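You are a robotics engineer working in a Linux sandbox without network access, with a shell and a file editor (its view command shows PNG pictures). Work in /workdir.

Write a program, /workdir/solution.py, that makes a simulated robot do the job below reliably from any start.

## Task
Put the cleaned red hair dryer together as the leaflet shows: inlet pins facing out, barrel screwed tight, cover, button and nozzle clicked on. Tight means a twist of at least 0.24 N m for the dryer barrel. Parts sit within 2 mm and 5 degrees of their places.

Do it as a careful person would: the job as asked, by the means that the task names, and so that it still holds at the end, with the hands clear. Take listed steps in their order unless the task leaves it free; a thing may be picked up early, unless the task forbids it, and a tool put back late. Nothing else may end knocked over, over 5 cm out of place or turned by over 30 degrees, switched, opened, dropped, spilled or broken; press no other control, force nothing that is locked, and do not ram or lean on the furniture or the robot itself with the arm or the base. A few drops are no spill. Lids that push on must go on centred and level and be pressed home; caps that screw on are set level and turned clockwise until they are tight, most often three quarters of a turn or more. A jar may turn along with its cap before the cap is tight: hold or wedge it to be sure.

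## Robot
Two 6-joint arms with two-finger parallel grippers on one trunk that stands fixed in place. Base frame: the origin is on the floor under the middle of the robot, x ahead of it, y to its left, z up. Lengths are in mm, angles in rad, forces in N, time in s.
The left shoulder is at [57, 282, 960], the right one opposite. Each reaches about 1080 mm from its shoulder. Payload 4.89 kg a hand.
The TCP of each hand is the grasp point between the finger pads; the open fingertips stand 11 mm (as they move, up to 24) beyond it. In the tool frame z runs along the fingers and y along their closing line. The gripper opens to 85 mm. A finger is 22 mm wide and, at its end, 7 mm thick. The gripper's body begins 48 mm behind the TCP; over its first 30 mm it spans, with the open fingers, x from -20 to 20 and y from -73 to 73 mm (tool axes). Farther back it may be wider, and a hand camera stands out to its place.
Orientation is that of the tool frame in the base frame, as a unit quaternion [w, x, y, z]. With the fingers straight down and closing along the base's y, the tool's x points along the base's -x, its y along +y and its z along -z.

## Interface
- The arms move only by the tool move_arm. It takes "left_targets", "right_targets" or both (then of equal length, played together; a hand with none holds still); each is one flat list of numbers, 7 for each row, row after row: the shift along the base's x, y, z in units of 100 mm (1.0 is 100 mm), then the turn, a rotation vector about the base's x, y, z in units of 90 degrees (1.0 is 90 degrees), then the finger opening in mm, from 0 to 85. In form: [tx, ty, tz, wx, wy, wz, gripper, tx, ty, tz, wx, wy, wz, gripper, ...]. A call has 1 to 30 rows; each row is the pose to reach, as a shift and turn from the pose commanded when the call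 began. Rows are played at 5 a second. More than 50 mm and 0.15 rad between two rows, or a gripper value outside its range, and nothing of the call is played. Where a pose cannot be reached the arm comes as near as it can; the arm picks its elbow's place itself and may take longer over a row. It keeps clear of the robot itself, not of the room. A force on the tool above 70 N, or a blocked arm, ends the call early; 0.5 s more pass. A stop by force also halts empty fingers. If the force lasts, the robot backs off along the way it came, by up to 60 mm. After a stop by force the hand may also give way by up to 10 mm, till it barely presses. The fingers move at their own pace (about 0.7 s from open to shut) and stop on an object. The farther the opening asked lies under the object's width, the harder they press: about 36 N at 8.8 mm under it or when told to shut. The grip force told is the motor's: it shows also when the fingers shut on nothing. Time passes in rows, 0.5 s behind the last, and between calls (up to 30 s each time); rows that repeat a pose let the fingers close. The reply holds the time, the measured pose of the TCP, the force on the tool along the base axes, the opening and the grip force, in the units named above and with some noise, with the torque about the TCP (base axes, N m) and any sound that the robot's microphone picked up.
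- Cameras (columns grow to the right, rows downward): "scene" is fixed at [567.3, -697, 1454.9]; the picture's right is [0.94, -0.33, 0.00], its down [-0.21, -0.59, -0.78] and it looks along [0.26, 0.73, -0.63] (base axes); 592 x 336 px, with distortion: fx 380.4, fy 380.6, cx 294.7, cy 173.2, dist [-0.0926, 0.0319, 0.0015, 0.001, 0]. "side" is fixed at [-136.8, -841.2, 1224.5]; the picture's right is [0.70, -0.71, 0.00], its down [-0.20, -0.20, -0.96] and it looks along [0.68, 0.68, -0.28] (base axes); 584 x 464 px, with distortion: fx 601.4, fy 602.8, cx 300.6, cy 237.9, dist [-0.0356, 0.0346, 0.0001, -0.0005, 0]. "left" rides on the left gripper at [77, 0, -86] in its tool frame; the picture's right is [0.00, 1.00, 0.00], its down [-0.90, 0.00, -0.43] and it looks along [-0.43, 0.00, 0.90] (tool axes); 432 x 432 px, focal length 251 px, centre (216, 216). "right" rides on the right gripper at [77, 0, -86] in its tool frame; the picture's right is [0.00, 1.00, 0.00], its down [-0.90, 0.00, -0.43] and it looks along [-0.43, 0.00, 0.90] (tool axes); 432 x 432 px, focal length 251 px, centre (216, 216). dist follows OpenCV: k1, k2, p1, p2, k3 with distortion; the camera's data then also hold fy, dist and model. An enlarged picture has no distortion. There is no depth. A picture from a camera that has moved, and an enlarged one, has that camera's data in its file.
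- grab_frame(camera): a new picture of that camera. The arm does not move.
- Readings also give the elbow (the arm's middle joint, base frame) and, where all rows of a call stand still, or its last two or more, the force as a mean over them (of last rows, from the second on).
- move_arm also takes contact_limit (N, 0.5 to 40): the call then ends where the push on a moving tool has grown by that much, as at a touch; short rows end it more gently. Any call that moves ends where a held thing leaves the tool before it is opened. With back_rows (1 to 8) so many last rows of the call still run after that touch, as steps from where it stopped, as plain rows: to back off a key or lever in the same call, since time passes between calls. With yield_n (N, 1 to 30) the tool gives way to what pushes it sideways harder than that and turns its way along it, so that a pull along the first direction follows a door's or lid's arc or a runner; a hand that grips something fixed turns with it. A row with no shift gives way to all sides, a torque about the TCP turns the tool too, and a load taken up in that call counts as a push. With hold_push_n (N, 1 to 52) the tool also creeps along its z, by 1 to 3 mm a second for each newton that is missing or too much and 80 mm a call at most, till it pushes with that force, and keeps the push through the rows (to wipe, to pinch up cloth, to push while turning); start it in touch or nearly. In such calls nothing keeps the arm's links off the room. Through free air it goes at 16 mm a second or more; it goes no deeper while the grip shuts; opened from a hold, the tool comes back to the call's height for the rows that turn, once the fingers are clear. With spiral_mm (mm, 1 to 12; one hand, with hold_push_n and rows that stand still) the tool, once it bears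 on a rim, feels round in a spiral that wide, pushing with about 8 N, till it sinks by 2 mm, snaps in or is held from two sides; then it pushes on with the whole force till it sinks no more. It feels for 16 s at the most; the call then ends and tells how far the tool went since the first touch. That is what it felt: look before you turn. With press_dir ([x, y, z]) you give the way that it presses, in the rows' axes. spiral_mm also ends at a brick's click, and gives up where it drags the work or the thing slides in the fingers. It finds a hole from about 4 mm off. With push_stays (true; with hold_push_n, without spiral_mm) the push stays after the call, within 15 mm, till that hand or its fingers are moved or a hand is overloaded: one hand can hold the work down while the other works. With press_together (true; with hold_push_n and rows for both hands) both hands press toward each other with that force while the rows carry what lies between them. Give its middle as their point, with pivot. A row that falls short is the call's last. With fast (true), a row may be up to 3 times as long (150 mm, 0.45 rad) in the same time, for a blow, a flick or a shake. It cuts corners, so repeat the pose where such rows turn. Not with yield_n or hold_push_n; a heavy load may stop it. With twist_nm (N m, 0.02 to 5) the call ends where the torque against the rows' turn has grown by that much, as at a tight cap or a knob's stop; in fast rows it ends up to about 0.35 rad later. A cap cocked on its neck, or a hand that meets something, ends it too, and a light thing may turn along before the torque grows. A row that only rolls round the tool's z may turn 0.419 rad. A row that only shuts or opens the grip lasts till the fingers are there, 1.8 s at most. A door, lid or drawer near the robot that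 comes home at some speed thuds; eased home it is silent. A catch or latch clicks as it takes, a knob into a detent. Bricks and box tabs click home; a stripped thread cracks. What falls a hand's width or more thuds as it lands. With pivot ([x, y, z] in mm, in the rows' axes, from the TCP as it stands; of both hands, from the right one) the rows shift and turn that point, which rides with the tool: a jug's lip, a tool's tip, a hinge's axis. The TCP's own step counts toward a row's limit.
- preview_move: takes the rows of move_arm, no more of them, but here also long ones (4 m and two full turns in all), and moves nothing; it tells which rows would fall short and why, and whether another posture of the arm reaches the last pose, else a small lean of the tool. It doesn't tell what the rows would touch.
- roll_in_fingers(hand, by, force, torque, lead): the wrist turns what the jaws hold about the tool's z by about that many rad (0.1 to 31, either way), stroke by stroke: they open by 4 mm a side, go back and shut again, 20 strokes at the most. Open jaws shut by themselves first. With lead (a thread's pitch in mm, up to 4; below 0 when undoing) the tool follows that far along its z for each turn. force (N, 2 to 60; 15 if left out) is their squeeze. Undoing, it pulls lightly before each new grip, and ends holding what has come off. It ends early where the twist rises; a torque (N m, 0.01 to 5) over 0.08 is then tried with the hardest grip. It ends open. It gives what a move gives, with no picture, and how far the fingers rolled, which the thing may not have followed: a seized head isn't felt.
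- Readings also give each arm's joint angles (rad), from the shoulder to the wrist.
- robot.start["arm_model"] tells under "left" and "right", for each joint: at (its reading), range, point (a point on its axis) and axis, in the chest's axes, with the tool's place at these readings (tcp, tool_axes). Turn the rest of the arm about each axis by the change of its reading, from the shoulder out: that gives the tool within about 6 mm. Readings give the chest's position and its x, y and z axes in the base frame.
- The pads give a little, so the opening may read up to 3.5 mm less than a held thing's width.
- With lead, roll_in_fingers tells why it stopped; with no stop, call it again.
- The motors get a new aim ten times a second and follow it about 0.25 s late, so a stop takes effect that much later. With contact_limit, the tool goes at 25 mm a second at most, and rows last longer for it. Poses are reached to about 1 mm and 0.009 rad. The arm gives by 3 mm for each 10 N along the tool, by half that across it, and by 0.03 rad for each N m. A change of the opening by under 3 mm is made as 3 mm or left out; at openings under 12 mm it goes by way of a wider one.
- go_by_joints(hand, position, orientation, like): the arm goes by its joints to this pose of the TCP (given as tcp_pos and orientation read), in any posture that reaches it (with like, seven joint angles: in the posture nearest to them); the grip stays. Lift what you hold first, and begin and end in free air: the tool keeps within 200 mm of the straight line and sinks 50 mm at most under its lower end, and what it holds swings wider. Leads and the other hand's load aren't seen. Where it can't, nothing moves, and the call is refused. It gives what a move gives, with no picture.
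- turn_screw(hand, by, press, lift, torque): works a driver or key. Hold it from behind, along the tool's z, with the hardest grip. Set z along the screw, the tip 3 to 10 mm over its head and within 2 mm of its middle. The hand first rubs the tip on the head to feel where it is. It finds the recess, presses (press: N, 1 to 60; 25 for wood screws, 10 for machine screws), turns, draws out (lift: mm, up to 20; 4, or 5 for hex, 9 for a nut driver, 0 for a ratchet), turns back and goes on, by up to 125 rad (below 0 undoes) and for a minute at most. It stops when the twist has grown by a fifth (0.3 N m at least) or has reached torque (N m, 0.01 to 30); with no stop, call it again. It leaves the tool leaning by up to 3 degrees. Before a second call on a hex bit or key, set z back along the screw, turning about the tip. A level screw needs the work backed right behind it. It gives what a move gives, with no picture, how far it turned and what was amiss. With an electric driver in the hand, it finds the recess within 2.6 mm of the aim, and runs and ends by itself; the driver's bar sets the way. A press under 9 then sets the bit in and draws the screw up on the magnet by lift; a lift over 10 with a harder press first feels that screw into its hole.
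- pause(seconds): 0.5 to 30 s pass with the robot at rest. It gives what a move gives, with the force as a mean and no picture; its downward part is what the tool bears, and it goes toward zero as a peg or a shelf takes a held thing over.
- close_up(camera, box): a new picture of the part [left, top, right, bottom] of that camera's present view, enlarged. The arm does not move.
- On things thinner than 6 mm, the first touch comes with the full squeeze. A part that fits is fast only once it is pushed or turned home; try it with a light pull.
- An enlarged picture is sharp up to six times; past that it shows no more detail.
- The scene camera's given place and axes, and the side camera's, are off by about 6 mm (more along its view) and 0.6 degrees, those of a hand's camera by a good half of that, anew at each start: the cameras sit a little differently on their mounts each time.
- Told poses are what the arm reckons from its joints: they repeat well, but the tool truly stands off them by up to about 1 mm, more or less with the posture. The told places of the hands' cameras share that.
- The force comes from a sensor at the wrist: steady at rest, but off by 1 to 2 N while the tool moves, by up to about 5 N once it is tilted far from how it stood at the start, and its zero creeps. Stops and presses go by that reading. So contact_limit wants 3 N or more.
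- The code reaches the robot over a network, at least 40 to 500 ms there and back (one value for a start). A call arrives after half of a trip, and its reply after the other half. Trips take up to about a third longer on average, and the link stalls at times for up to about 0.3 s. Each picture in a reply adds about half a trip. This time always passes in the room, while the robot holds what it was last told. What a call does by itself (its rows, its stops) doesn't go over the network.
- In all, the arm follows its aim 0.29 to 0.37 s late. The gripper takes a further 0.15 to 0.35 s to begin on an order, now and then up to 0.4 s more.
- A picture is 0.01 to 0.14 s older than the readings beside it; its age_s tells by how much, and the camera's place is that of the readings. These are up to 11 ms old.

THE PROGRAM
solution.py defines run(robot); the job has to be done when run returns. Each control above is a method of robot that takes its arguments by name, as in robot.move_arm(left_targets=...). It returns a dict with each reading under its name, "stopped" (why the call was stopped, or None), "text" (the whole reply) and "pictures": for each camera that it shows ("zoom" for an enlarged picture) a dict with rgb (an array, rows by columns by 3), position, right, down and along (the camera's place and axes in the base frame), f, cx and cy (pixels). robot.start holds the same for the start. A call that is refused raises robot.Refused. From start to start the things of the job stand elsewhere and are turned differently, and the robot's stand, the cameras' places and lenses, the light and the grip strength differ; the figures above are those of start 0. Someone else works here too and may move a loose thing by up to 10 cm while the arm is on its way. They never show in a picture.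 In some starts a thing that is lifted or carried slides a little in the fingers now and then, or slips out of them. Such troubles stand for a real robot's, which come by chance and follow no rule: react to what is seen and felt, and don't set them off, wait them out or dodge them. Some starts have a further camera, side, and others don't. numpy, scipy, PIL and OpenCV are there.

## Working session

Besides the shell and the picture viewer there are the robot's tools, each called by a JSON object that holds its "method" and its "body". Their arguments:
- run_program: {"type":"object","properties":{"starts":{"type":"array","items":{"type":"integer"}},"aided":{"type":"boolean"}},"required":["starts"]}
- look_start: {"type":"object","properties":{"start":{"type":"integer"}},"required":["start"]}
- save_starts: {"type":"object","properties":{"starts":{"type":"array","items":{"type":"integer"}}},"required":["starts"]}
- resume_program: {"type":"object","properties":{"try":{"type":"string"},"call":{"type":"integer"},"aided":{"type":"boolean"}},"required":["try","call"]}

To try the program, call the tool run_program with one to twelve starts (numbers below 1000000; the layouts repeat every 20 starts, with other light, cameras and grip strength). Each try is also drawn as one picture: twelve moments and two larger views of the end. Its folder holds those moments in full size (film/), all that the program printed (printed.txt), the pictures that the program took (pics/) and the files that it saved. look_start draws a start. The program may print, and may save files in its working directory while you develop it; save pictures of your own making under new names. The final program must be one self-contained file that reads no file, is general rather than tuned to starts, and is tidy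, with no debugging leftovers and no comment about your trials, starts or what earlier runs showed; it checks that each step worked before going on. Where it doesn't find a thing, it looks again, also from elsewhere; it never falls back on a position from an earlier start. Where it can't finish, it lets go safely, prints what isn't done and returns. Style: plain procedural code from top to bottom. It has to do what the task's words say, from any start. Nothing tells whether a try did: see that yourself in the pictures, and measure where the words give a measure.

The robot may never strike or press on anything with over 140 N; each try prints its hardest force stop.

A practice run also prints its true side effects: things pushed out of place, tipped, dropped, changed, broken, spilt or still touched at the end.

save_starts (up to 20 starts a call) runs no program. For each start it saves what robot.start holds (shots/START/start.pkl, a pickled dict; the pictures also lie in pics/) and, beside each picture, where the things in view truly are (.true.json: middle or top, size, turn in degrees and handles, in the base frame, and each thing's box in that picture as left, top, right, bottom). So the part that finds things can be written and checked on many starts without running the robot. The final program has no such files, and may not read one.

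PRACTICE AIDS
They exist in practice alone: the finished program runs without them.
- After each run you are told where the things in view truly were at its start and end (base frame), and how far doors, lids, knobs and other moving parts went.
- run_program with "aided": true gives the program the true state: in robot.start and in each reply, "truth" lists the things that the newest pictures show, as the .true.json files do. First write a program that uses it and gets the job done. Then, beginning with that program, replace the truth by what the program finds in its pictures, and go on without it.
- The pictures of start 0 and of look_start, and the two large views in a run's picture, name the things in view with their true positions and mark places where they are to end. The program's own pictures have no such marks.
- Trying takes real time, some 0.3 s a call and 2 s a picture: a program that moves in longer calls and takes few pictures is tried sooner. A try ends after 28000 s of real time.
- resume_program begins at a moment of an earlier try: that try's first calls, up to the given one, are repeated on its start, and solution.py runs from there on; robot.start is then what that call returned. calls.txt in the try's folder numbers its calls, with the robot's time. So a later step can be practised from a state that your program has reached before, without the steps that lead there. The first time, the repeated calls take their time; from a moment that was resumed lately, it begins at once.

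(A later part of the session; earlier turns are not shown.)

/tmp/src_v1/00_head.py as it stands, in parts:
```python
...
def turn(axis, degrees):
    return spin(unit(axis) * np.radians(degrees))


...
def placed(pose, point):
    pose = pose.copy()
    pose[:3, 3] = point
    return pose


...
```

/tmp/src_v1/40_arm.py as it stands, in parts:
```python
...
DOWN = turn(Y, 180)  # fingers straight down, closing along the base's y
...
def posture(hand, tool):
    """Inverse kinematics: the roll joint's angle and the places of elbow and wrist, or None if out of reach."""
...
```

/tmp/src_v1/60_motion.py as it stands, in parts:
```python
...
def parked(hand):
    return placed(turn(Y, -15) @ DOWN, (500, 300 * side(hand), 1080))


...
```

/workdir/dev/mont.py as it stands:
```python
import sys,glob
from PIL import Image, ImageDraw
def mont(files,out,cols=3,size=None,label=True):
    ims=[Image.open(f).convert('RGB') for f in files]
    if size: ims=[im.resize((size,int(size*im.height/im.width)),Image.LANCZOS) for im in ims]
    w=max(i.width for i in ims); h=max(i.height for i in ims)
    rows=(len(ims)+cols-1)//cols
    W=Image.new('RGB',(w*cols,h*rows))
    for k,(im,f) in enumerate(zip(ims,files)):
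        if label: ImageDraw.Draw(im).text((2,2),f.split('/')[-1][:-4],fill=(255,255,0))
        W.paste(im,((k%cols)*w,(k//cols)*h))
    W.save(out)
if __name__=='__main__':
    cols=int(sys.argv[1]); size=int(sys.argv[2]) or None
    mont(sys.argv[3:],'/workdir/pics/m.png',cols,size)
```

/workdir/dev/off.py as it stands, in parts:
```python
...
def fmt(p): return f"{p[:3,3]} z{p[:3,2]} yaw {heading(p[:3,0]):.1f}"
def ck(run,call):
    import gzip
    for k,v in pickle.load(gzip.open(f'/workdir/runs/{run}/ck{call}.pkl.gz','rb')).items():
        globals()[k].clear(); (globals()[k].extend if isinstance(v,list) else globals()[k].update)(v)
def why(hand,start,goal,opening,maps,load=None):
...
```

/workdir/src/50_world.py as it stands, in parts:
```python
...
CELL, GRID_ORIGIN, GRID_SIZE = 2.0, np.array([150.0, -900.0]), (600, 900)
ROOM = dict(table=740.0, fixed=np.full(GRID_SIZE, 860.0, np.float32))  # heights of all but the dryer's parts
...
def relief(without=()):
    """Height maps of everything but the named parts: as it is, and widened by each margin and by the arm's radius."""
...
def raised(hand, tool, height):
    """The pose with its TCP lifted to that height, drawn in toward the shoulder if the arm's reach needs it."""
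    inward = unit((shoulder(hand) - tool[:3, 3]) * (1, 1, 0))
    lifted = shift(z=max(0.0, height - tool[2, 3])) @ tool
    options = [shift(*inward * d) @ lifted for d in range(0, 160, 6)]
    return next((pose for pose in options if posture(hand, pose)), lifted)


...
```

```bash
cd /workdir && cat src/80_handle.py dev/log.py dev/off.py dev/mk.sh
```

```text
# ---------------------------------------------------------------- handling parts

SQUEEZE = 9.0  # how far under a part's width the fingers are told to close
TIGHT, PITCH = 0.35, 4.0  # the twist for the barrel in N m, and its thread's lead


def gripping(hand):
    return reading(hand, "width") > OPENING[hand] + 3


def check_grip(hand):
    if hand in HELD and not gripping(hand):
        raise Trouble(f"the {HELD[hand][0]} has slipped out of the fingers")


def feel_way(hand, goal, step=3.0, limit=4.0):
    """Goes toward the goal till the hand meets something; gives how far short of the goal it stopped."""
    way = unit(goal[:3, 3] - AIM[hand][:3, 3])
    play(hand, line(AIM[hand], goal, step), contact_limit=limit)
    check_grip(hand)
    return float((goal[:3, 3] - tool_pose(hand)[:3, 3]) @ way)


def move_straight(hand, goal, step=8.0):
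    follow(hand, line(AIM[hand], goal, step))


def withdraw(hand, distance=45.0):
    """Draws the hand back along its fingers."""
    play(hand, line(AIM[hand], tool_pose(hand) @ shift(z=-distance), 8))


def take(plan, views):
    """Goes over the part, looks once more, grips it and lifts it."""
    name, hand, grasp = plan["name"], plan["hand"], plan["grasp"]
    model, others = MODELS[name], screens_of(name, WHERE[name])
    travel(hand, WHERE[name] @ plan["approach"] @ shift(z=-40), plan["opening"])
    view = picture_of(hand, skin_of(name))
    pose = fit(model, WHERE[name], views + [view] * 3, others, (1.2, 0.7, 0.4), (0.02,) * 3 + (100, 100, 0.5))
    if agreement(model, pose, [view], others, 0.7) < 0.2:
        raise Trouble(f"the {name} is no longer under the fingers")
    WHERE[name] = pose
    move_straight(hand, pose @ plan["approach"] @ shift(z=-36))
    if feel_way(hand, pose @ plan["approach"], 4) > 3:
        raise Trouble(f"the fingers met something on their way to the {name}")
    set_fingers(hand, grasp["width"] - SQUEEZE)
    if abs(reading(hand, "width") - grasp["width"] + 0.5) > 3.5:
        set_fingers(hand, plan["opening"])
        raise Trouble(f"the fingers did not close on the {name}")
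    held = inv(tool_pose(hand)) @ pose @ plan["approach"] @ inv(grasp["pose"])
    HELD[hand] = name, shift(y=(inv(grasp["pose"]) - held)[1, 3]) @ held
    forget(name)
    LINK["heard"].clear()
    move_straight(hand, raised(hand, AIM[hand], AIM[hand][2, 3] + 22), 6)


def measure_held(hand):
    """Measures how the part sits in the fingers, where it may have swung or slid."""
    check_grip(hand)
    name, pose = HELD[hand]
    model, tool = MODELS[name], tool_pose(hand)
    view = seen_in(tool, picture_of(hand, skin_of(name, tool @ pose), 12))
    best, sure = pose, 0.25
    for k, (slide, swing) in enumerate([(0, 0), *product((0, 3, 8), (0, 8, -8, 16, -16, 26, -26))]):
        start = shift(z=slide) @ about((tip_length(OPENING[hand]) - 8) * Z, turn(Y, swing)) @ pose
        found = fit(model, start, [view], widths=(3, 2) * (k > 0) + (1.1, 0.6, 0.4, 0.3), stiff=(0.3, 0.3, 0.3, 3, 0.3, 1))
        score = agreement(model, found, [view]) * (0.93 if k else 1)
        sure, best = max((sure, best), (score, found), key=lambda option: option[0])
        if sure > 0.62:
            break
    HELD[hand] = name, best


def measure_base(hand):
    """Measures, past the held part, just where the part that is to take it stands."""
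    name, held = HELD[hand]
    base = PARTS[name]["base"]
    others = screens_of(base, WHERE[base]) + [(MODELS[name], tool_pose(hand) @ held)]
    view = picture_of(hand, skin_of(base))
    pose = levelled(fit(MODELS[base], WHERE[base], [view], others, (1.5, 0.8, 0.4), (0.5, 0.5, 30, 1e6, 1e6, 1)))
    if agreement(MODELS[base], pose, [view], others) < 0.2:
        return False
    if base == "housing":
        move_assembly(pose @ inv(WHERE[base]))
    else:
        WHERE[base] = pose
    return True


def let_go(hand, extra=10.0):
    name, pose = HELD.pop(hand)
    WHERE[name] = tool_pose(hand) @ pose
    set_fingers(hand, float(reading(hand, "width")) + extra)


def stand_down(hand, rest):
    """Sets what the hand holds down on a free spot, turned as rest says."""
    measure_held(hand)
    (name, held), width = HELD[hand], float(reading(hand, "width"))
    pose = choose_spot(hand, name, held, width, rest, free_spots(hand, []), relief(), -0.7)
    if pose is None:
        raise Trouble(f"there is no free spot for the {name}")
    travel(hand, shift(z=14) @ pose @ inv(held))
    measure_held(hand)
    if feel_way(hand, shift(z=-3) @ pose @ inv(HELD[hand][1]), 2) > 10:
        raise Trouble(f"something is in the way of the {name}")
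    let_go(hand, 14)
    withdraw(hand)


def press(hand, force, rows=10, **options):
    play(hand, [AIM[hand]] * rows, hold_push_n=force, press_dir=[0, 0, -1], **options)


def lower_in(hand, seat):
    """Lowers the held part into its seat by feel; gives whether it got as deep as the fingers can take it."""
    name = HELD[hand][0]
    joint, snug, drop = (PARTS[name][key] for key in ("joint", "snug", "drop"))
    guided = snug + 1.5 if joint == "screw" else guided_height(name)

    def height():
        return (tool_pose(hand) @ HELD[hand][1])[2, 3] - seat[2, 3]

    def lowered_to(level):
        return shift(z=level - height()) @ tool_pose(hand)

    feel_way(hand, shift(z=drop - 3) @ seat @ inv(HELD[hand][1]))
    if height() > snug + 1.5:
        measure_held(hand)
    if height() > snug + 1.5:
        feel_way(hand, lowered_to(drop - 3), 3, 12)
    if height() > guided:
        press(hand, 15, 3, spiral_mm=2.5)
        check_grip(hand)
    if height() > guided:
        return False
    if joint == "push" and height() > drop + 1:
        feel_way(hand, lowered_to(drop), 2, 30)
    if joint == "click":
        feel_way(hand, lowered_to(-13), 2, 40)
    play(hand, [shift(z=0.3) @ tool_pose(hand)] * 2)
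    return True


def touch_top(hand, name, force=0.0):
    """Touches the top of a part in its seat, first pressing on it with the force; gives how far it stands too high."""
    point, opening = PARTS[name]["top"]
    down = about(AIM[hand][:3, 3], align(AIM[hand][:3, 2], -Z)) @ AIM[hand]
    home = placed(down, apply(seat_poses(name)[0], point) + tip_length(opening) * Z)
    over = shift(z=max(0.0, skin_of(name)[:, 2].max() - apply(seat_poses(name)[0], point)[2]) + 6) @ home
    move_straight(hand, shift(z=max(0.0, over[2, 3] - tool_pose(hand)[2, 3])) @ tool_pose(hand))
    follow(hand, line(AIM[hand], over, 8) + [over] * 3, opening)
    if feel_way(hand, shift(z=-5) @ home, 2) > 1 and force:
        press(hand, force)
        move_straight(hand, shift(z=4) @ tool_pose(hand), 4)
        feel_way(hand, shift(z=-5) @ home, 2)
    excess = tool_pose(hand)[2, 3] - home[2, 3]
    WHERE[name] = placed(levelled(WHERE[name]), seat_poses(name)[0][:3, 3] + excess * Z)
    move_straight(hand, over)
    return excess


def turn_barrel(hand, name, sense):
    """Turns the barrel stroke by stroke, on (1) or off (-1); gives whether the twist has risen to tight."""
    place = PARTS[name]["pinches"][0]
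    down = about(AIM[hand][:3, 3], align(AIM[hand][:3, 2], -Z)) @ AIM[hand]
    tool = placed(down, (*seat_poses(name)[0][:2, 3], WHERE[name][2, 3] + place["anchor"][2] + 12))
    set_fingers(hand, place["width"] + 12)
    move_straight(hand, tool)
    for _ in range(3):
        reply = act("roll_in_fingers", hand=hand, by=8 * sense, force=30, torque=TIGHT + (sense < 0), lead=PITCH * sense)
        if reply["stopped"]:
            break
    AIM[hand] = tool_pose(hand)
    set_fingers(hand, place["width"] + 12)
    move_straight(hand, tool)
    return "torque asked" in str(reply["stopped"])


def has_clicked():
    return any("snap" in sound or "click" in sound for sound in LINK["heard"])


def make_fast(hand, name):
    """Finishes the joint of a part that was just let go in its seat; gives whether it now sits right."""
    joint = PARTS[name]["joint"]
    if joint == "screw":
        if turn_barrel(hand, name, 1) and abs(touch_top(hand, name)) < 1.8:
            return True
        turn_barrel(hand, name, -1)
        return False
    for force in dict(loose=(0, 15), push=(25, 45), click=(0, 45, 52))[joint]:
        excess = touch_top(hand, name, force)
        if not -3 < excess < guided_height(name) + 1:
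            return False
        if excess < 1.4 and (joint != "click" or has_clicked()):
            return True
    return excess < (3 if joint == "click" and has_clicked() else 1.8)


def pins_face_out(name):
    pose = WHERE[name]
    view = close_view(name, [], sign_normal(name, pose))
    pose = fit(MODELS[name], pose, [view], screens_of(name, pose), (1.2, 0.7, 0.4), (0.5, 0.5, 30, 1e6, 1e6, 3))
    contrast = sign_strength(name, pose, [view]) or 0.0
    return contrast > PARTS[name]["sign"][2] and angle(sign_normal(name, pose), WHERE["housing"][:3, 0]) < 10


def finish(hand, name):
    """Makes fast a part that stands in its seat under the hand, and checks it; gives whether it is in."""
    if not make_fast(hand, name) or (name == "cord inlet" and not pins_face_out(name)):
        return False
    WHERE[name] = placed(WHERE[name], seat_poses(name)[0][:3, 3])
    ASSEMBLED.append(name)
    return True


def reach_over(name):
    """Brings an empty hand over a part that stands in its seat; gives that hand."""
    grasp = next(g for g in grasps(name) if g["fitting"])
    for hand in HANDS:
        choice = choose_seat(hand, name, inv(grasp["pose"]), grasp["width"], 30, relief([name, *ASSEMBLED]))
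        if choice:
            height = max(30, rise_over_seat(name)) + 15
            travel(hand, shift(z=height) @ seat_poses(name)[choice[1]] @ grasp["pose"], grasp["width"] + 10)
            return hand
    raise Trouble(f"no hand gets over the {name}")


def hover_pose(hand, over, aside):
    """A pose near the given one from which the camera sees the seat past the held part, with a clear way back."""
    maps, width = relief(), float(reading(hand, "width"))
    for back, up in product((aside, 15, 0), (0, 15, 30)):
        above = shift(z=up) @ over
        way = line(above, above @ shift(x=-back), 10)
        if all(clearance(hand, pose, width, maps, HELD[hand], 6) >= 4 for pose in way):
            return way[-1]
    raise Trouble(f"the {hand} hand has no room over the seat of the {HELD[hand][0]}")


def fit_in(hand):
    """Carries the held part over its seat, measures both, lowers it in, makes it fast and checks it."""
    name, width = HELD[hand][0], float(reading(hand, "width"))
    rise = rise_over_seat(name)
    choice = choose_seat(hand, name, HELD[hand][1], width, rise, relief(ASSEMBLED))
    if choice is None:
        raise Trouble(f"the {hand} arm does not get the {name} to its seat")

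    def goal(height):
        return shift(z=height) @ seat_poses(name)[choice[1]] @ inv(HELD[hand][1])

    for attempt in range(3):
        travel(hand, hover_pose(hand, goal(rise + 20), 40 - 10 * attempt))
        measure_held(hand)
        if angle(goal(0)[:3, 2], -Z) > 14 or not posture(hand, goal(rise + 4)):
            raise Trouble(f"the {name} has swung in the fingers")
        if not measure_base(hand):
            if attempt < 2:
                continue
            MEASURED.discard("housing")
            raise Trouble(f"the seat of the {name} is not where it was")
        over = goal(max(rise + 12, AIM[hand][2, 3] - goal(0)[2, 3]))
        follow(hand, line(AIM[hand], over, 15) + line(over, goal(rise + 4), 6))
        if lower_in(hand, seat_poses(name)[choice[1]]):
            break
        move_straight(hand, shift(z=goal(rise + 15)[2, 3] - AIM[hand][2, 3]) @ AIM[hand])
    else:
        raise Trouble(f"the {name} does not go into its seat")
    let_go(hand, 8)
    if not finish(hand, name):
        raise Trouble(f"the {name} does not sit right")


def empty_hand(hand):
    """Sets down whatever the hand still holds, as gently as it can be done, and lifts the hand into free air."""
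    if hand in HELD and gripping(hand):
        play(hand, line(AIM[hand], raised(hand, AIM[hand], AIM[hand][2, 3] + 30), 8))
        as_held = align((tool_pose(hand) @ HELD[hand][1])[2, :3], Z)
        for rest in (np.eye(4), as_held):
            try:
                return stand_down(hand, rest)
            except Trouble as trouble:
                print(trouble)
        if gripping(hand):
            play(hand, line(AIM[hand], placed(AIM[hand], (*AIM[hand][:2, 3], ROOM["table"])), 10), contact_limit=5)
            let_go(hand)
    if hand in HELD:  # it has fallen; over the housing, it is first looked for in its seat
        name, held = HELD.pop(hand)
        if over_housing(middle_of(name, tool_pose(hand) @ held)):
            WHERE[name] = nearest_seat(name, tool_pose(hand) @ held)
    if AIM[hand][2, 3] < ROOM["table"] + 200:
        withdraw(hand, 35)
        play(hand, line(AIM[hand], raised(hand, AIM[hand], ROOM["table"] + 200), 15))

# ---- dev logging
import pickle, sys, time, traceback
np.set_printoptions(precision=2,suppress=True,linewidth=170)
CALLS=[0]; VIEWS=[]; DEPTH=[0]
def fmt(p): return f"{p[:3,3].round(1)} z{p[:3,2]} y{heading(p[:3,0]):.1f}"
def say(*a): print(f"{CALLS[0]:3d} {float(LINK['reading'].get('t',0)):5.0f}"+' '*DEPTH[0],*a)
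_act=act
def act(control,**a):
    r=_act(control,**a); CALLS[0]+=1
    if r.get('stopped') and 'force on the tool changed' not in r['stopped'] or r.get('heard'): say('  !',control,(r.get('stopped') or '')[:110],'heard',r.get('heard'))
    if control=='roll_in_fingers': say('  roll',r.get('fingers rolled'),r.get('strokes'))
    if 'spiral_mm' in a: say('  spiral',' | '.join(r['text'].split('chest axes')[1].split('\n')[1:])[:200])
    return r
_photograph=photograph
def photograph(hand,box):
    v=_photograph(hand,box); v['tool'],v['width'],v['hand'],v['call']=tool_pose(hand),float(reading(hand,'width')),hand,CALLS[0]
    VIEWS.append(v); del VIEWS[:-6]
    RECORD.append(dict({k:v[k] for k in ('eye','f','centre','tool','width','hand','call')},WHERE=dict(WHERE),HELD=dict(HELD),ASSEMBLED=list(ASSEMBLED),table=ROOM['table']))
    return v
RECORD=[]
def snap(tag,items,view):
    im=np.clip(255*(view['rgb']/255)**0.75,0,255).astype(np.uint8).copy()
    for model,pose in items:
        i=outline(model,pose,view['eye'][:3,3]); P=apply(pose,model['points'][i]); P=P[~screened(view,P)]
        for u,v in pixels(view,P): cv2.circle(im,(int(u*4-2),int(v*4-2)),4,(0,255,255),-1,cv2.LINE_AA,2)
    cv2.imwrite(f'o{view["call"]:03d}_{tag.replace(" ","_")}.jpg',im[...,::-1])
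STATE=('WHERE','HELD','AIM','OPENING','EYE','ROOM','ASSEMBLED','MEASURED','REFUTED')
def checkpoint():
    import gzip; pickle.dump({k:globals()[k] for k in STATE},gzip.open(f'ck{CALLS[0]}.pkl.gz','wb',1))
def restore(robot,path,call):
    import gzip; LINK.update(robot=robot,reading=dict(robot.start)); CALLS[0]=call
    for k,v in pickle.load(gzip.open(path,'rb')).items():
        globals()[k].clear(); (globals()[k].extend if isinstance(v,list) else globals()[k].update)(v)
    MEASURED.add('housing')
def hook(fn,before=None,after=None):
    inner=globals()[fn]
    def outer(*a,**k):
        if before: before(*a,**k)
        DEPTH[0]+=1
        try: r=inner(*a,**k)
        finally: DEPTH[0]-=1
        if after: after(r,*a,**k)
        return r
    globals()[fn]=outer
LAST={}
def _adv(name): say('==',name); checkpoint()
hook('advance',_adv)
hook('find_housing',after=lambda r: say('housing',fmt(WHERE['housing'])))
hook('calibrate',after=lambda r,h: say('calibrated',h,(inv(CAMERA)@EYE[h])[:3,3]))
hook('search',after=lambda r,name,views,around=None,*a,**k: around is None and say('search',name,None if r[0] is None else fmt(r[0]),round(r[1],2)))
def _best(r,name,views):
    say('pose',name,fmt(r[0]),round(r[1],2))
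    for v in views[-2:]: snap('look '+name,[(MODELS[name],r[0])],v)
hook('best_pose',after=_best)
hook('sign_strength',after=lambda r,name,pose,views: r is not None and say('sign',sign_normal(name,pose),round(r,3)))
def _take(plan,views):
    g=plan['grasp']; t=WHERE[plan['name']]@plan['approach']
    say('take',plan['name'],plan['hand'],'w',g['width'],'open',plan['opening'],'tool',fmt(t),'rest',None if plan['rest'] is None else round(angle(plan['rest'][:3,2],Z)),'cost',round(plan['cost'],1))
hook('take',_take)
hook('agreement',after=lambda r,model,pose,views,*a,**k: LAST.update(agree=r,model=model,pose=pose) or (sys._getframe(2).f_code.co_name in ('take','measure_base','measure_housing') and (say(sys._getframe(2).f_code.co_name,'sees',fmt(pose),round(r,2)),snap('pre',[(model,pose)],views[0]))))
def _held(r,hand):
    n,p=HELD[hand]; v=VIEWS[-1]; d=p[:3,3]-LAST['held'][:3,3]
    say('held',fmt(p),'moved',d.round(1),round(angle(p[:3,2],LAST['held'][:3,2]),1),'sure',round(_agree(MODELS[n],v['tool']@p,[v]),2),'w',reading(hand,'width')); snap('held '+n,[(MODELS[n],v['tool']@p)],v)
_agree=agreement
hook('measure_held',lambda hand: LAST.update(held=HELD[hand][1]),_held)
def _feel(r,hand,goal,step=3.,limit=4.):
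    at=(inv(WHERE['housing'])@tool_pose(hand)@HELD[hand][1])[:3,3] if hand in HELD else ''
    say('feel',limit,'short',round(r,1),at,'F',reading(hand,'ft_force'))
hook('feel_way',after=_feel)
hook('touch_top',after=lambda r,hand,name,force=0: say('touch',force,'excess',round(r,2)))
hook('stand_down',lambda hand,rest: say('stand down'))
hook('survey',lambda attempt: say('survey',attempt))
hook('empty_hand',lambda hand: (hand in HELD or AIM[hand][2,3]<940) and say('empty',hand,hand in HELD,reading(hand,'width')))
_run=run
def run(robot):
    sys.stdout=open('log.txt','w',1)
    try:
        if 'RESUME' in globals():
            restore(robot,*RESUME)
            for name in PARTS:
                if name not in ASSEMBLED and not assemble(name): break
                if name==globals().get('UNTIL'): break
            for hand in HANDS: empty_hand(hand); travel(hand,parked(hand),85)
        else: _run(robot)
    except Exception: traceback.print_exc(file=sys.stdout)
    finally:
        say('END',time.process_time()); pickle.dump(RECORD,open('record.pkl','wb')); sys.stdout.close(); sys.stdout=sys.__stdout__
        print(''.join(l[:110].rstrip()+'\n' for l in open('log.txt') if not l[:3].strip().isdigit())[-900:])
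# offline helpers
import pickle,glob,time,sys
for f in sorted(glob.glob('/workdir/src/*.py')): exec(open(f).read())
np.set_printoptions(precision=2,suppress=True,linewidth=170)
EYES=pickle.load(open('/workdir/dev/eyes.pkl','rb'))
def cook(r,n=None):
    if 'eye' in r:
        v=make_view(dict(rgb=r['rgb'],f=r['f'],cx=r['centre'][0],cy=r['centre'][1]),r['eye']); v['screens']=[(gripper_shape(round(r['width'])),r['tool'])]
    else:
        v=make_view(dict(rgb=r['rgb'],f=r['f'],cx=r['centre'][0],cy=r['centre'][1]),r['tool']@EYES[n,r['hand']][0]); v['screens']=[(gripper_shape(round(r['width'])),r['tool'])]
    v['tool'],v['width']=r['tool'],r['width']
    return v
def load(n): return pickle.load(open(f'/workdir/runs/008_start{n}/data.pkl','rb'))
STARTS=[3,5,6,7,11,12,14,15,18,19]
def draw(items,view,gamma=.75,occl=False):
    im=np.clip(255*(view['rgb']/255)**gamma,0,255).astype(np.uint8).copy()
    for model,pose in items:
        i=outline(model,pose,view['eye'][:3,3]); P=apply(pose,model['points'][i])
        if occl: P=P[~screened(view,P,[it for it in items if it[0] is not model])]
        for u,v in pixels(view,P): cv2.circle(im,(int(u*4-2),int(v*4-2)),4,(0,255,255),-1,cv2.LINE_AA,2)
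    return im
def show(rows,scale=.7,name='m'):
    h=max(i.shape[0] for r in rows for i in r); w=max(i.shape[1] for r in rows for i in r); n=max(len(r) for r in rows)
    pad=lambda i: np.pad(i,((0,h-i.shape[0]),(0,w-i.shape[1]),(0,0)))
    im=np.vstack([np.hstack([pad(i) for i in r]+[np.zeros((h,w,3),np.uint8)]*(n-len(r))) for r in rows]); cv2.imwrite(f'/workdir/pics/{name}.png',cv2.resize(im[...,::-1],None,fx=scale,fy=scale,interpolation=cv2.INTER_AREA))
def fmt(p): return f"{p[:3,3]} z{p[:3,2]} yaw {heading(p[:3,0]):.1f}"
def ck(run,call):
    import gzip
    for k,v in pickle.load(gzip.open(f'/workdir/runs/{run}/ck{call}.pkl.gz','rb')).items():
        globals()[k].clear(); (globals()[k].extend if isinstance(v,list) else globals()[k].update)(v)
def why(hand,start,goal,opening,maps,load=None):
    high=over_loose_parts(maps); lowest=min(start[2,3],goal[2,3])
    for height in [lowest] + [h for h in ROOM["table"] + np.arange(90, 400, 20) if h > lowest]:
        up, over = raised(hand, start, height), raised(hand, goal, height)
        def code(p,m,h):
            a=posture(hand,p)
            if a is None: return 'X'
            if np.any(a["joints"][:, 2] - 62 < m["arm"][cells(a["joints"])]): return 'A'
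            return str(min(9,clearance(hand,p,opening,m,load,h)))
        print(round(height),''.join(code(p,maps,0) for p in sweep(hand,start,up,12)),'|',''.join(code(p,high,16) for p in [up]+sweep(hand,up,over)),'|',''.join(code(p,maps,0) for p in sweep(hand,over,goal,12)))
#!/bin/bash
cd /workdir; cat "$@" > solution.py; python3 -m py_compile solution.py
```

```bash
cd /workdir && ls runs | tail -12 && grep -n "cool button" -A14 runs/024_start227/log.txt | sed -n 18,110p | cut -c1-190
```

```text
020_start153
020_start155
020_start159
021_start146
024_start151
024_start221
024_start222
024_start223
024_start226
024_start227
024_start233
024_start239
68:154   288  pose cool button [ 796.  -377.2  746.9] z[ 0.28  0.96 -0.03] y-155.4 0.68
69-154   288  sign [ 0.28  0.96 -0.03] 0.034
70:156   293  pose cool button [ 796.  -377.3  746.8] z[ 0.28  0.96 -0.02] y-168.4 0.73
71-156   293  sign [-0.28 -0.96  0.02] 0.079
72-156   293  sign [ 0.28  0.96 -0.02] 0.034
73:156   293  take cool button right w 14 open 28 tool [ 804.  -351.9  762.2] z[-0.24 -0.74 -0.63] y-104.3 rest 0 cost 4.3
74-159   304   take sees [ 795.9 -377.4  747. ] z[ 0.28  0.96 -0.02] y-168.8 0.55
75-161   308   feel 4.0 short 3.0  F [ 3.2  0.  -1. ]
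76:the fingers did not close on the cool button
77-163   312 empty right False 28.0
78-165   317 survey 1
79-197   340 search fan wheel [892.7 420.9 741.7] z[0.01 0.01 1.  ] y47.9 0.64
80:197   340 search cool button [ 791.9 -381.6  746.6] z[0.57 0.81 0.12] y54.1 0.46
81:197   340 == cool button
82:201   358  pose cool button [ 795.4 -377.   742.4] z[0. 0. 1.] y0.3 0.53
83-201   358  sign [0. 0. 1.] 0.039
84:201   358  take cool button right w 14 open 28 tool [ 793.2 -374.4  769.7] z[ 0.11 -0.13 -0.98] y130.3 rest 0 cost 0.3
85-204   370   take sees [ 795.  -377.2  741.3] z[0. 0. 1.] y-0.1 0.42
86-206   373   feel 4.0 short 0.1  F [ 1.1 -0.3 -0.3]
87-208   377  stand down
88-209   377   held [ 3.5  0.2 26.2] z[-0.71  0.   -0.7 ] y120.2 moved [ 2.6  0.2 -1.6] 35.2 sure 0.36 w 12.0
89:there is no free spot for the cool button
90-209   377 empty right True 12.0
91-210   379  stand down
92-211   379   held [ 4.7 -1.3 27.3] z[-0.85 -0.01 -0.52] y113.8 moved [ 1.2 -1.5  1.1] 13.4 sure 0.39 w 12.0
93:there is no free spot for the cool button
94-211   379  stand down
95-212   379   held [ 2.1 -1.8 31.6] z[-0.85 -0.01 -0.52] y114.0 moved [-2.6 -0.5  4.3] 0.1 sure 0.46 w 12.0
96-215   389   held [ 5.1 -0.1 26.6] z[-0.85 -0.   -0.52] y113.8 moved [ 3.   1.6 -5. ] 0.3 sure 0.49 w 12.0
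97-216   393   feel 4.0 short 1.2 [  95.27 -115.23  -11.61] F [ 1.1 -0.5  0.4]
98-218   397 survey 2
99:250   422 == cool button
100:254   437  pose cool button [683.1 -24.7 746.7] z[-0.51  0.86  0.04] y64.6 0.6
101-254   437  sign [-0.51  0.86  0.04] 0.065
102:257   448  pose cool button [683.1 -24.6 746.7] z[-0.51  0.86  0.05] y104.8 0.68
103-257   448  sign [ 0.51 -0.86 -0.05] 0.212
104-257   448  sign [-0.51  0.86  0.05] 0.074
105:257   448  take cool button left w 14 open 28 tool [671.6  -5.6 766.7] z[ 0.31 -0.51 -0.8 ] y119.7 rest 0 cost 4.0
106-261   464   take sees [681.7 -24.1 745.7] z[-0.51  0.86  0.05] y104.9 0.55
107-263   468   feel 4.0 short -0.3  F [-1.2 -1.4 -0.6]
108-265   471  stand down
109-266   471   held [-12.   -0.1  35.8] z[ 0.88  0.02 -0.47] y0.9 moved [-6.7 -0.1  6.7] 12.6 sure 0.49 w 13.6
110-269   483   held [-12.1  -0.1  36.2] z[ 0.88  0.02 -0.48] y0.9 moved [-0.1  0.   0.3] 0.8 sure 0.44 w 13.6
111-270   486   feel 4.0 short 0.1 [  93.12 -111.85  -16.71] F [ 5.  -2.4  2.6]
112:272   490 == cool button
113:277   506  pose cool button [682.5 -23.9 740. ] z[ 0. -0.  1.] y-1.6 0.64
114-277   506  sign [ 0. -0.  1.] 0.011
115:277   506  take cool button left w 14 open 28 tool [682.5 -23.9 767.6] z[-0.  0. -1.] y158.4 rest None cost 0.1
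116-281   519   take sees [680.7 -23.2 739. ] z[ 0. -0.  1.] y-0.5 0.51
117-283   522   feel 4.0 short -0.1  F [0.  0.2 1.5]
118-288   531  held [ 0.1  0.  26.8] z[-0.01  0.   -1.  ] y160.1 moved [ 0.3  0.  -0.5] 0.3 sure 0.44 w 14.0
119-289   531  measure_base sees [789.5 -27.5 781.9] z[0. 0. 1.] y-90.0 0.62
120-291   535  feel 4.0 short 3.3 [56.08 -1.63 42.24] F [0.1 0.3 1.6]
121-292   537  feel 40 short 11.0 [56.44 -0.71 39.94] F [-3.8  1.8 20.8]
122-297   545   feel 4.0 short 4.4  F [ 0.2 -0.6  1.2]
123-298   546  touch 0 excess -0.59
124-301   550   feel 4.0 short 4.6  F [0.8 0.8 2.2]
125-302   553     ! move_arm  heard snap
126-304   556   feel 4.0 short 3.4  F [-2.5  1.8  5.6]
127-305   557  touch 45 excess -1.69
128-305   557 == lint filter
129-309   565  pose lint filter [695.1 180.9 740. ] z[0. 0. 1.] y-3.7 0.81
```

```bash
cd /workdir && grep -n "clear way" -B6 runs/024_start239/log.txt | head -30 | cut -c1-190; grep -n "clear way" -B6 runs/024_start221/log.txt | head -20 | cut -c1-190; grep -n "clear way" -B6 runs/024_start227/log.txt | head -20 | cut -c1-190; ls runs/024_start239/ck* runs/024_start221/ck* runs/024_start227/ck* | tr '\n' ' ' | sed 's#runs/024_start##g'
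```

```text
172-401   759  touch 0 excess -0.55
173-401   759 == heat sleeve
174-405   769  pose heat sleeve [855.4 473.  739.5] z[-0. -0.  1.] y42.0 0.72
175-405   769  take heat sleeve left w 43.6 open 57.6 tool [855.4 473.  805.8] z[ 0.  0. -1.] y-168.0 rest None cost 0.1
176-407   773   take sees [855.  473.1 739.5] z[0. 0. 1.] y39.1 0.73
177-409   777   feel 4.0 short 0.0  F [-0.2  1.  -0.6]
178:the left arm has no clear way
179-411   781 empty left True 43.6
180-412   783  stand down
181-413   783   held [-0.1  0.1 65.9] z[ 0.01 -0.   -1.  ] y150.1 moved [-0.2  0.1 -0.5] 0.0 sure 0.68 w 43.6
182:the left arm has no clear way
183-413   783  stand down
184-414   783   held [-0.1  0.1 65.9] z[ 0.01 -0.   -1.  ] y150.3 moved [ 0. -0.  0.] 0.0 sure 0.69 w 43.6
185:the left arm has no clear way
186-418   793 survey 1
187:the left arm has no clear way
188-418   793 empty left False 54.0
189-420   796 survey 2
190:the left arm has no clear way
191-420   796 survey 3
192:the left arm has no clear way
193-420   796 survey 4
194:the left arm has no clear way
195-420   796 survey 5
196:the left arm has no clear way
197-420   796 survey 6
198:the left arm has no clear way
199-420   796 survey 7
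200:the left arm has no clear way
201-420   796 survey 8
65-125   321  feel 4.0 short 4.1 [112.31   0.66  13.13] F [-0.7 -0.3  0.8]
66-130   331   feel 4.0 short 5.0  F [-0.5 -0.6  1.1]
67-131   333  touch 0 excess 0.02
68-131   333 == heat switch
69-135   345  pose heat switch [ 857.2 -306.6  739.1] z[0. 0. 1.] y150.9 0.68
70-135   345  take heat switch right w 28 open 42 tool [ 857.2 -306.6  782.1] z[-0. -0. -1.] y150.9 rest None cost 1.1
71:the right arm has no clear way
72-135   345 empty right False 85.3
73-137   351 survey 1
74-169   389 == heat switch
75-173   406  pose heat switch [ 857.  -306.3  739.1] z[0. 0. 1.] y151.3 0.65
76-173   406  take heat switch right w 28 open 42 tool [ 857.  -306.3  782.1] z[-0. -0. -1.] y151.3 rest None cost 1.1
77:the right arm has no clear way
153-359   662  pose fan wheel [896.4 423.3 738.9] z[0. 0. 1.] y-3.5 0.66
154-359   662  take fan wheel left w 15 open 29 tool [893.1 422.3 775.6] z[ 0.17  0.05 -0.98] y-163.5 rest 0 cost 0.2
155-362   672   take sees [896.5 423.3 738.8] z[0.   0.01 1.  ] y-3.6 0.71
156-364   676   feel 4.0 short 0.2  F [1.  0.  0.5]
157-366   680  stand down
158-367   680   held [ 2.8  0.1 37. ] z[-0.18  0.   -0.98] y-159.8 moved [ 0.1  0.1 -0.2] 0.5 sure 0.6 w 14.8
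159:the left arm has no clear way
160-367   680 empty left True 14.8
161-368   683  stand down
162-369   683   held [ 2.7  0.  37.2] z[-0.18  0.   -0.98] y-159.8 moved [-0.1 -0.1  0.2] 0.1 sure 0.57 w 14.8
163:the left arm has no clear way
164-369   683  stand down
165-370   683   held [ 2.7 -0.  37.2] z[-0.18  0.01 -0.98] y-159.8 moved [-0. -0.  0.] 0.2 sure 0.56 w 14.8
166:the left arm has no clear way
--
169-410   732  pose fan wheel [896.5 423.3 738.9] z[0. 0. 1.] y-3.4 0.67
170-410   732  take fan wheel left w 15 open 29 tool [893.1 422.4 775.7] z[ 0.17  0.05 -0.98] y-163.4 rest 0 cost 0.2
171-413   742   take sees [896.4 423.5 738.7] z[0. 0. 1.] y-3.6 0.71
172-415   746   feel 4.0 short 0.1  F [0.7 0.3 0.2]
173-417   749  stand down
221/ck108.pkl.gz 221/ck131.pkl.gz 221/ck169.pkl.gz 221/ck207.pkl.gz 221/ck230.pkl.gz 221/ck259.pkl.gz 221/ck283.pkl.gz 221/ck311.pkl.gz 221/ck334.pkl.gz 221/ck352.pkl.gz 221/ck375.pkl.gz 221/ck398.pkl.gz 221/ck420.pkl.gz 221/ck446.pkl.gz 221/ck463.pkl.gz 221/ck490.pkl.gz 221/ck509.pkl.gz 221/ck52.pkl.gz 221/ck532.pkl.gz 221/ck550.pkl.gz 221/ck77.pkl.gz 227/ck102.pkl.gz 227/ck125.pkl.gz 227/ck149.pkl.gz 227/ck197.pkl.gz 227/ck250.pkl.gz 227/ck272.pkl.gz 227/ck305.pkl.gz 227/ck333.pkl.gz 227/ck355.pkl.gz 227/ck405.pkl.gz 227/ck456.pkl.gz 227/ck507.pkl.gz 227/ck52.pkl.gz 227/ck526.pkl.gz 227/ck548.pkl.gz 227/ck570.pkl.gz 227/ck588.pkl.gz 227/ck610.pkl.gz 227/ck633.pkl.gz 227/ck654.pkl.gz 227/ck675.pkl.gz 227/ck705.pkl.gz 227/ck737.pkl.gz 227/ck754.pkl.gz 227/ck77.pkl.gz 239/ck125.pkl.gz 239/ck147.pkl.gz 239/ck174.pkl.gz 239/ck197.pkl.gz 239/ck221.pkl.gz 239/ck245.pkl.gz 239/ck269.pkl.gz 239/ck296.pkl.gz 239/ck318.pkl.gz 239/ck336.pkl.gz 239/ck358.pkl.gz 239/ck380.pkl.gz 239/ck401.pkl.gz 239/ck52.pkl.gz 239/ck78.pkl.gz 
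```

```bash
cd /workdir && cat > /tmp/w239.py <<'EOF'
exec(open('/workdir/dev/off.py').read())
ck('024_start239',401)
name='heat sleeve'
tool=placed(turn(Z,-168-180)@DOWN,(855.,473.1,805.8))
print(fmt(tool))
start=raised('left',tool,828)
a=posture('left',start); print(a['joints'].round(0),a['span'],a['roll'])
maps=relief([name])
print('wall y', [GRID_ORIGIN[1]+CELL*np.argmax(ROOM['fixed'][int((x-150)/2)]>1900) for x in (300,500,700,900)])
for h in (828,900,950,1000):
    u=raised('left',start,h); print(h,u[:3,3],posture('left',u)['joints'][:,1].round(0))
why('left',start,parked('left'),44,maps)
EOF
python3 /tmp/w239.py
```

```text
[855.  473.1 805.8] z[ 0.  0. -1.] yaw -168.0
[[ 855.  473. 1070.]
 [ 758.  450. 1070.]
 [ 726.  580. 1070.]
 [ 622.  555. 1118.]
 [ 500.  526. 1174.]
 [ 379.  497. 1231.]] 694.1931261833676 -1.503193582191962
wall y [np.float64(636.0), np.float64(636.0), np.float64(636.0), np.float64(636.0)]
828 [855.  473.1 828. ] [473. 450. 580. 555. 526. 497.]
900 [855.  473.1 900. ] [473. 450. 580. 554. 523. 492.]
950 [855.  473.1 950. ] [473. 450. 580. 553. 521. 490.]
1000 [ 855.   473.1 1000. ] [473. 450. 580. 553. 521. 489.]
828 A | A99999999999999999 | 9
829 A | A99999999999999999 | 9
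849 AA | A99999999999999999 | 9
869 AAAA | A9999999999999999 | 9
889 AAAAAA | A9999999999999999 | 9
909 AAAAAAA | A9999999999999999 | 9
929 AAAAAAAAA | A9999999999999999 | 9
949 AAAAAAAAAAA | A999999999999999 | 9
969 AAAAAAAAAAAA | A999999999999999 | 9
989 AAAAAAAAAAAAAA | A999999999999999 | 9
1009 AAAAAAAAAAAAAAAA | A999999999999999 | 9
1029 AAAAAAAAAAAAAAAAA | A999999999999999 | 9
1049 AAAAAAAAAAAAAAAAAAA | A999999999999999 | 9
1069 AAAAAAAAAAAAAAAAAAAAA | A999999999999999 | 9
1089 AAAAAAAAAAAAAAAAAAAAAA | A999999999999999 | 9
1109 AAAAAAAAAAAAAAAAAAAAAAAA | A999999999999999 | 999
1129 AAAAAAAAAAAAAAAAAAAAAAAAAA | A999999999999999 | 99999
```

```bash
cd /workdir && ls runs/024_start227/o2[5-9]*; python3 dev/mont.py 3 430 runs/024_start227/o261* runs/024_start227/o266* runs/024_start227/o269* runs/024_start227/o281* runs/024_start227/o288* runs/024_start227/o257*
```

```text
runs/024_start227/o252_look_cool_button.jpg
runs/024_start227/o254_look_cool_button.jpg
runs/024_start227/o257_look_cool_button.jpg
runs/024_start227/o261_pre.jpg
runs/024_start227/o266_held_cool_button.jpg
runs/024_start227/o269_held_cool_button.jpg
runs/024_start227/o275_look_cool_button.jpg
runs/024_start227/o277_look_cool_button.jpg
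runs/024_start227/o281_pre.jpg
runs/024_start227/o288_held_cool_button.jpg
runs/024_start227/o289_pre.jpg
```

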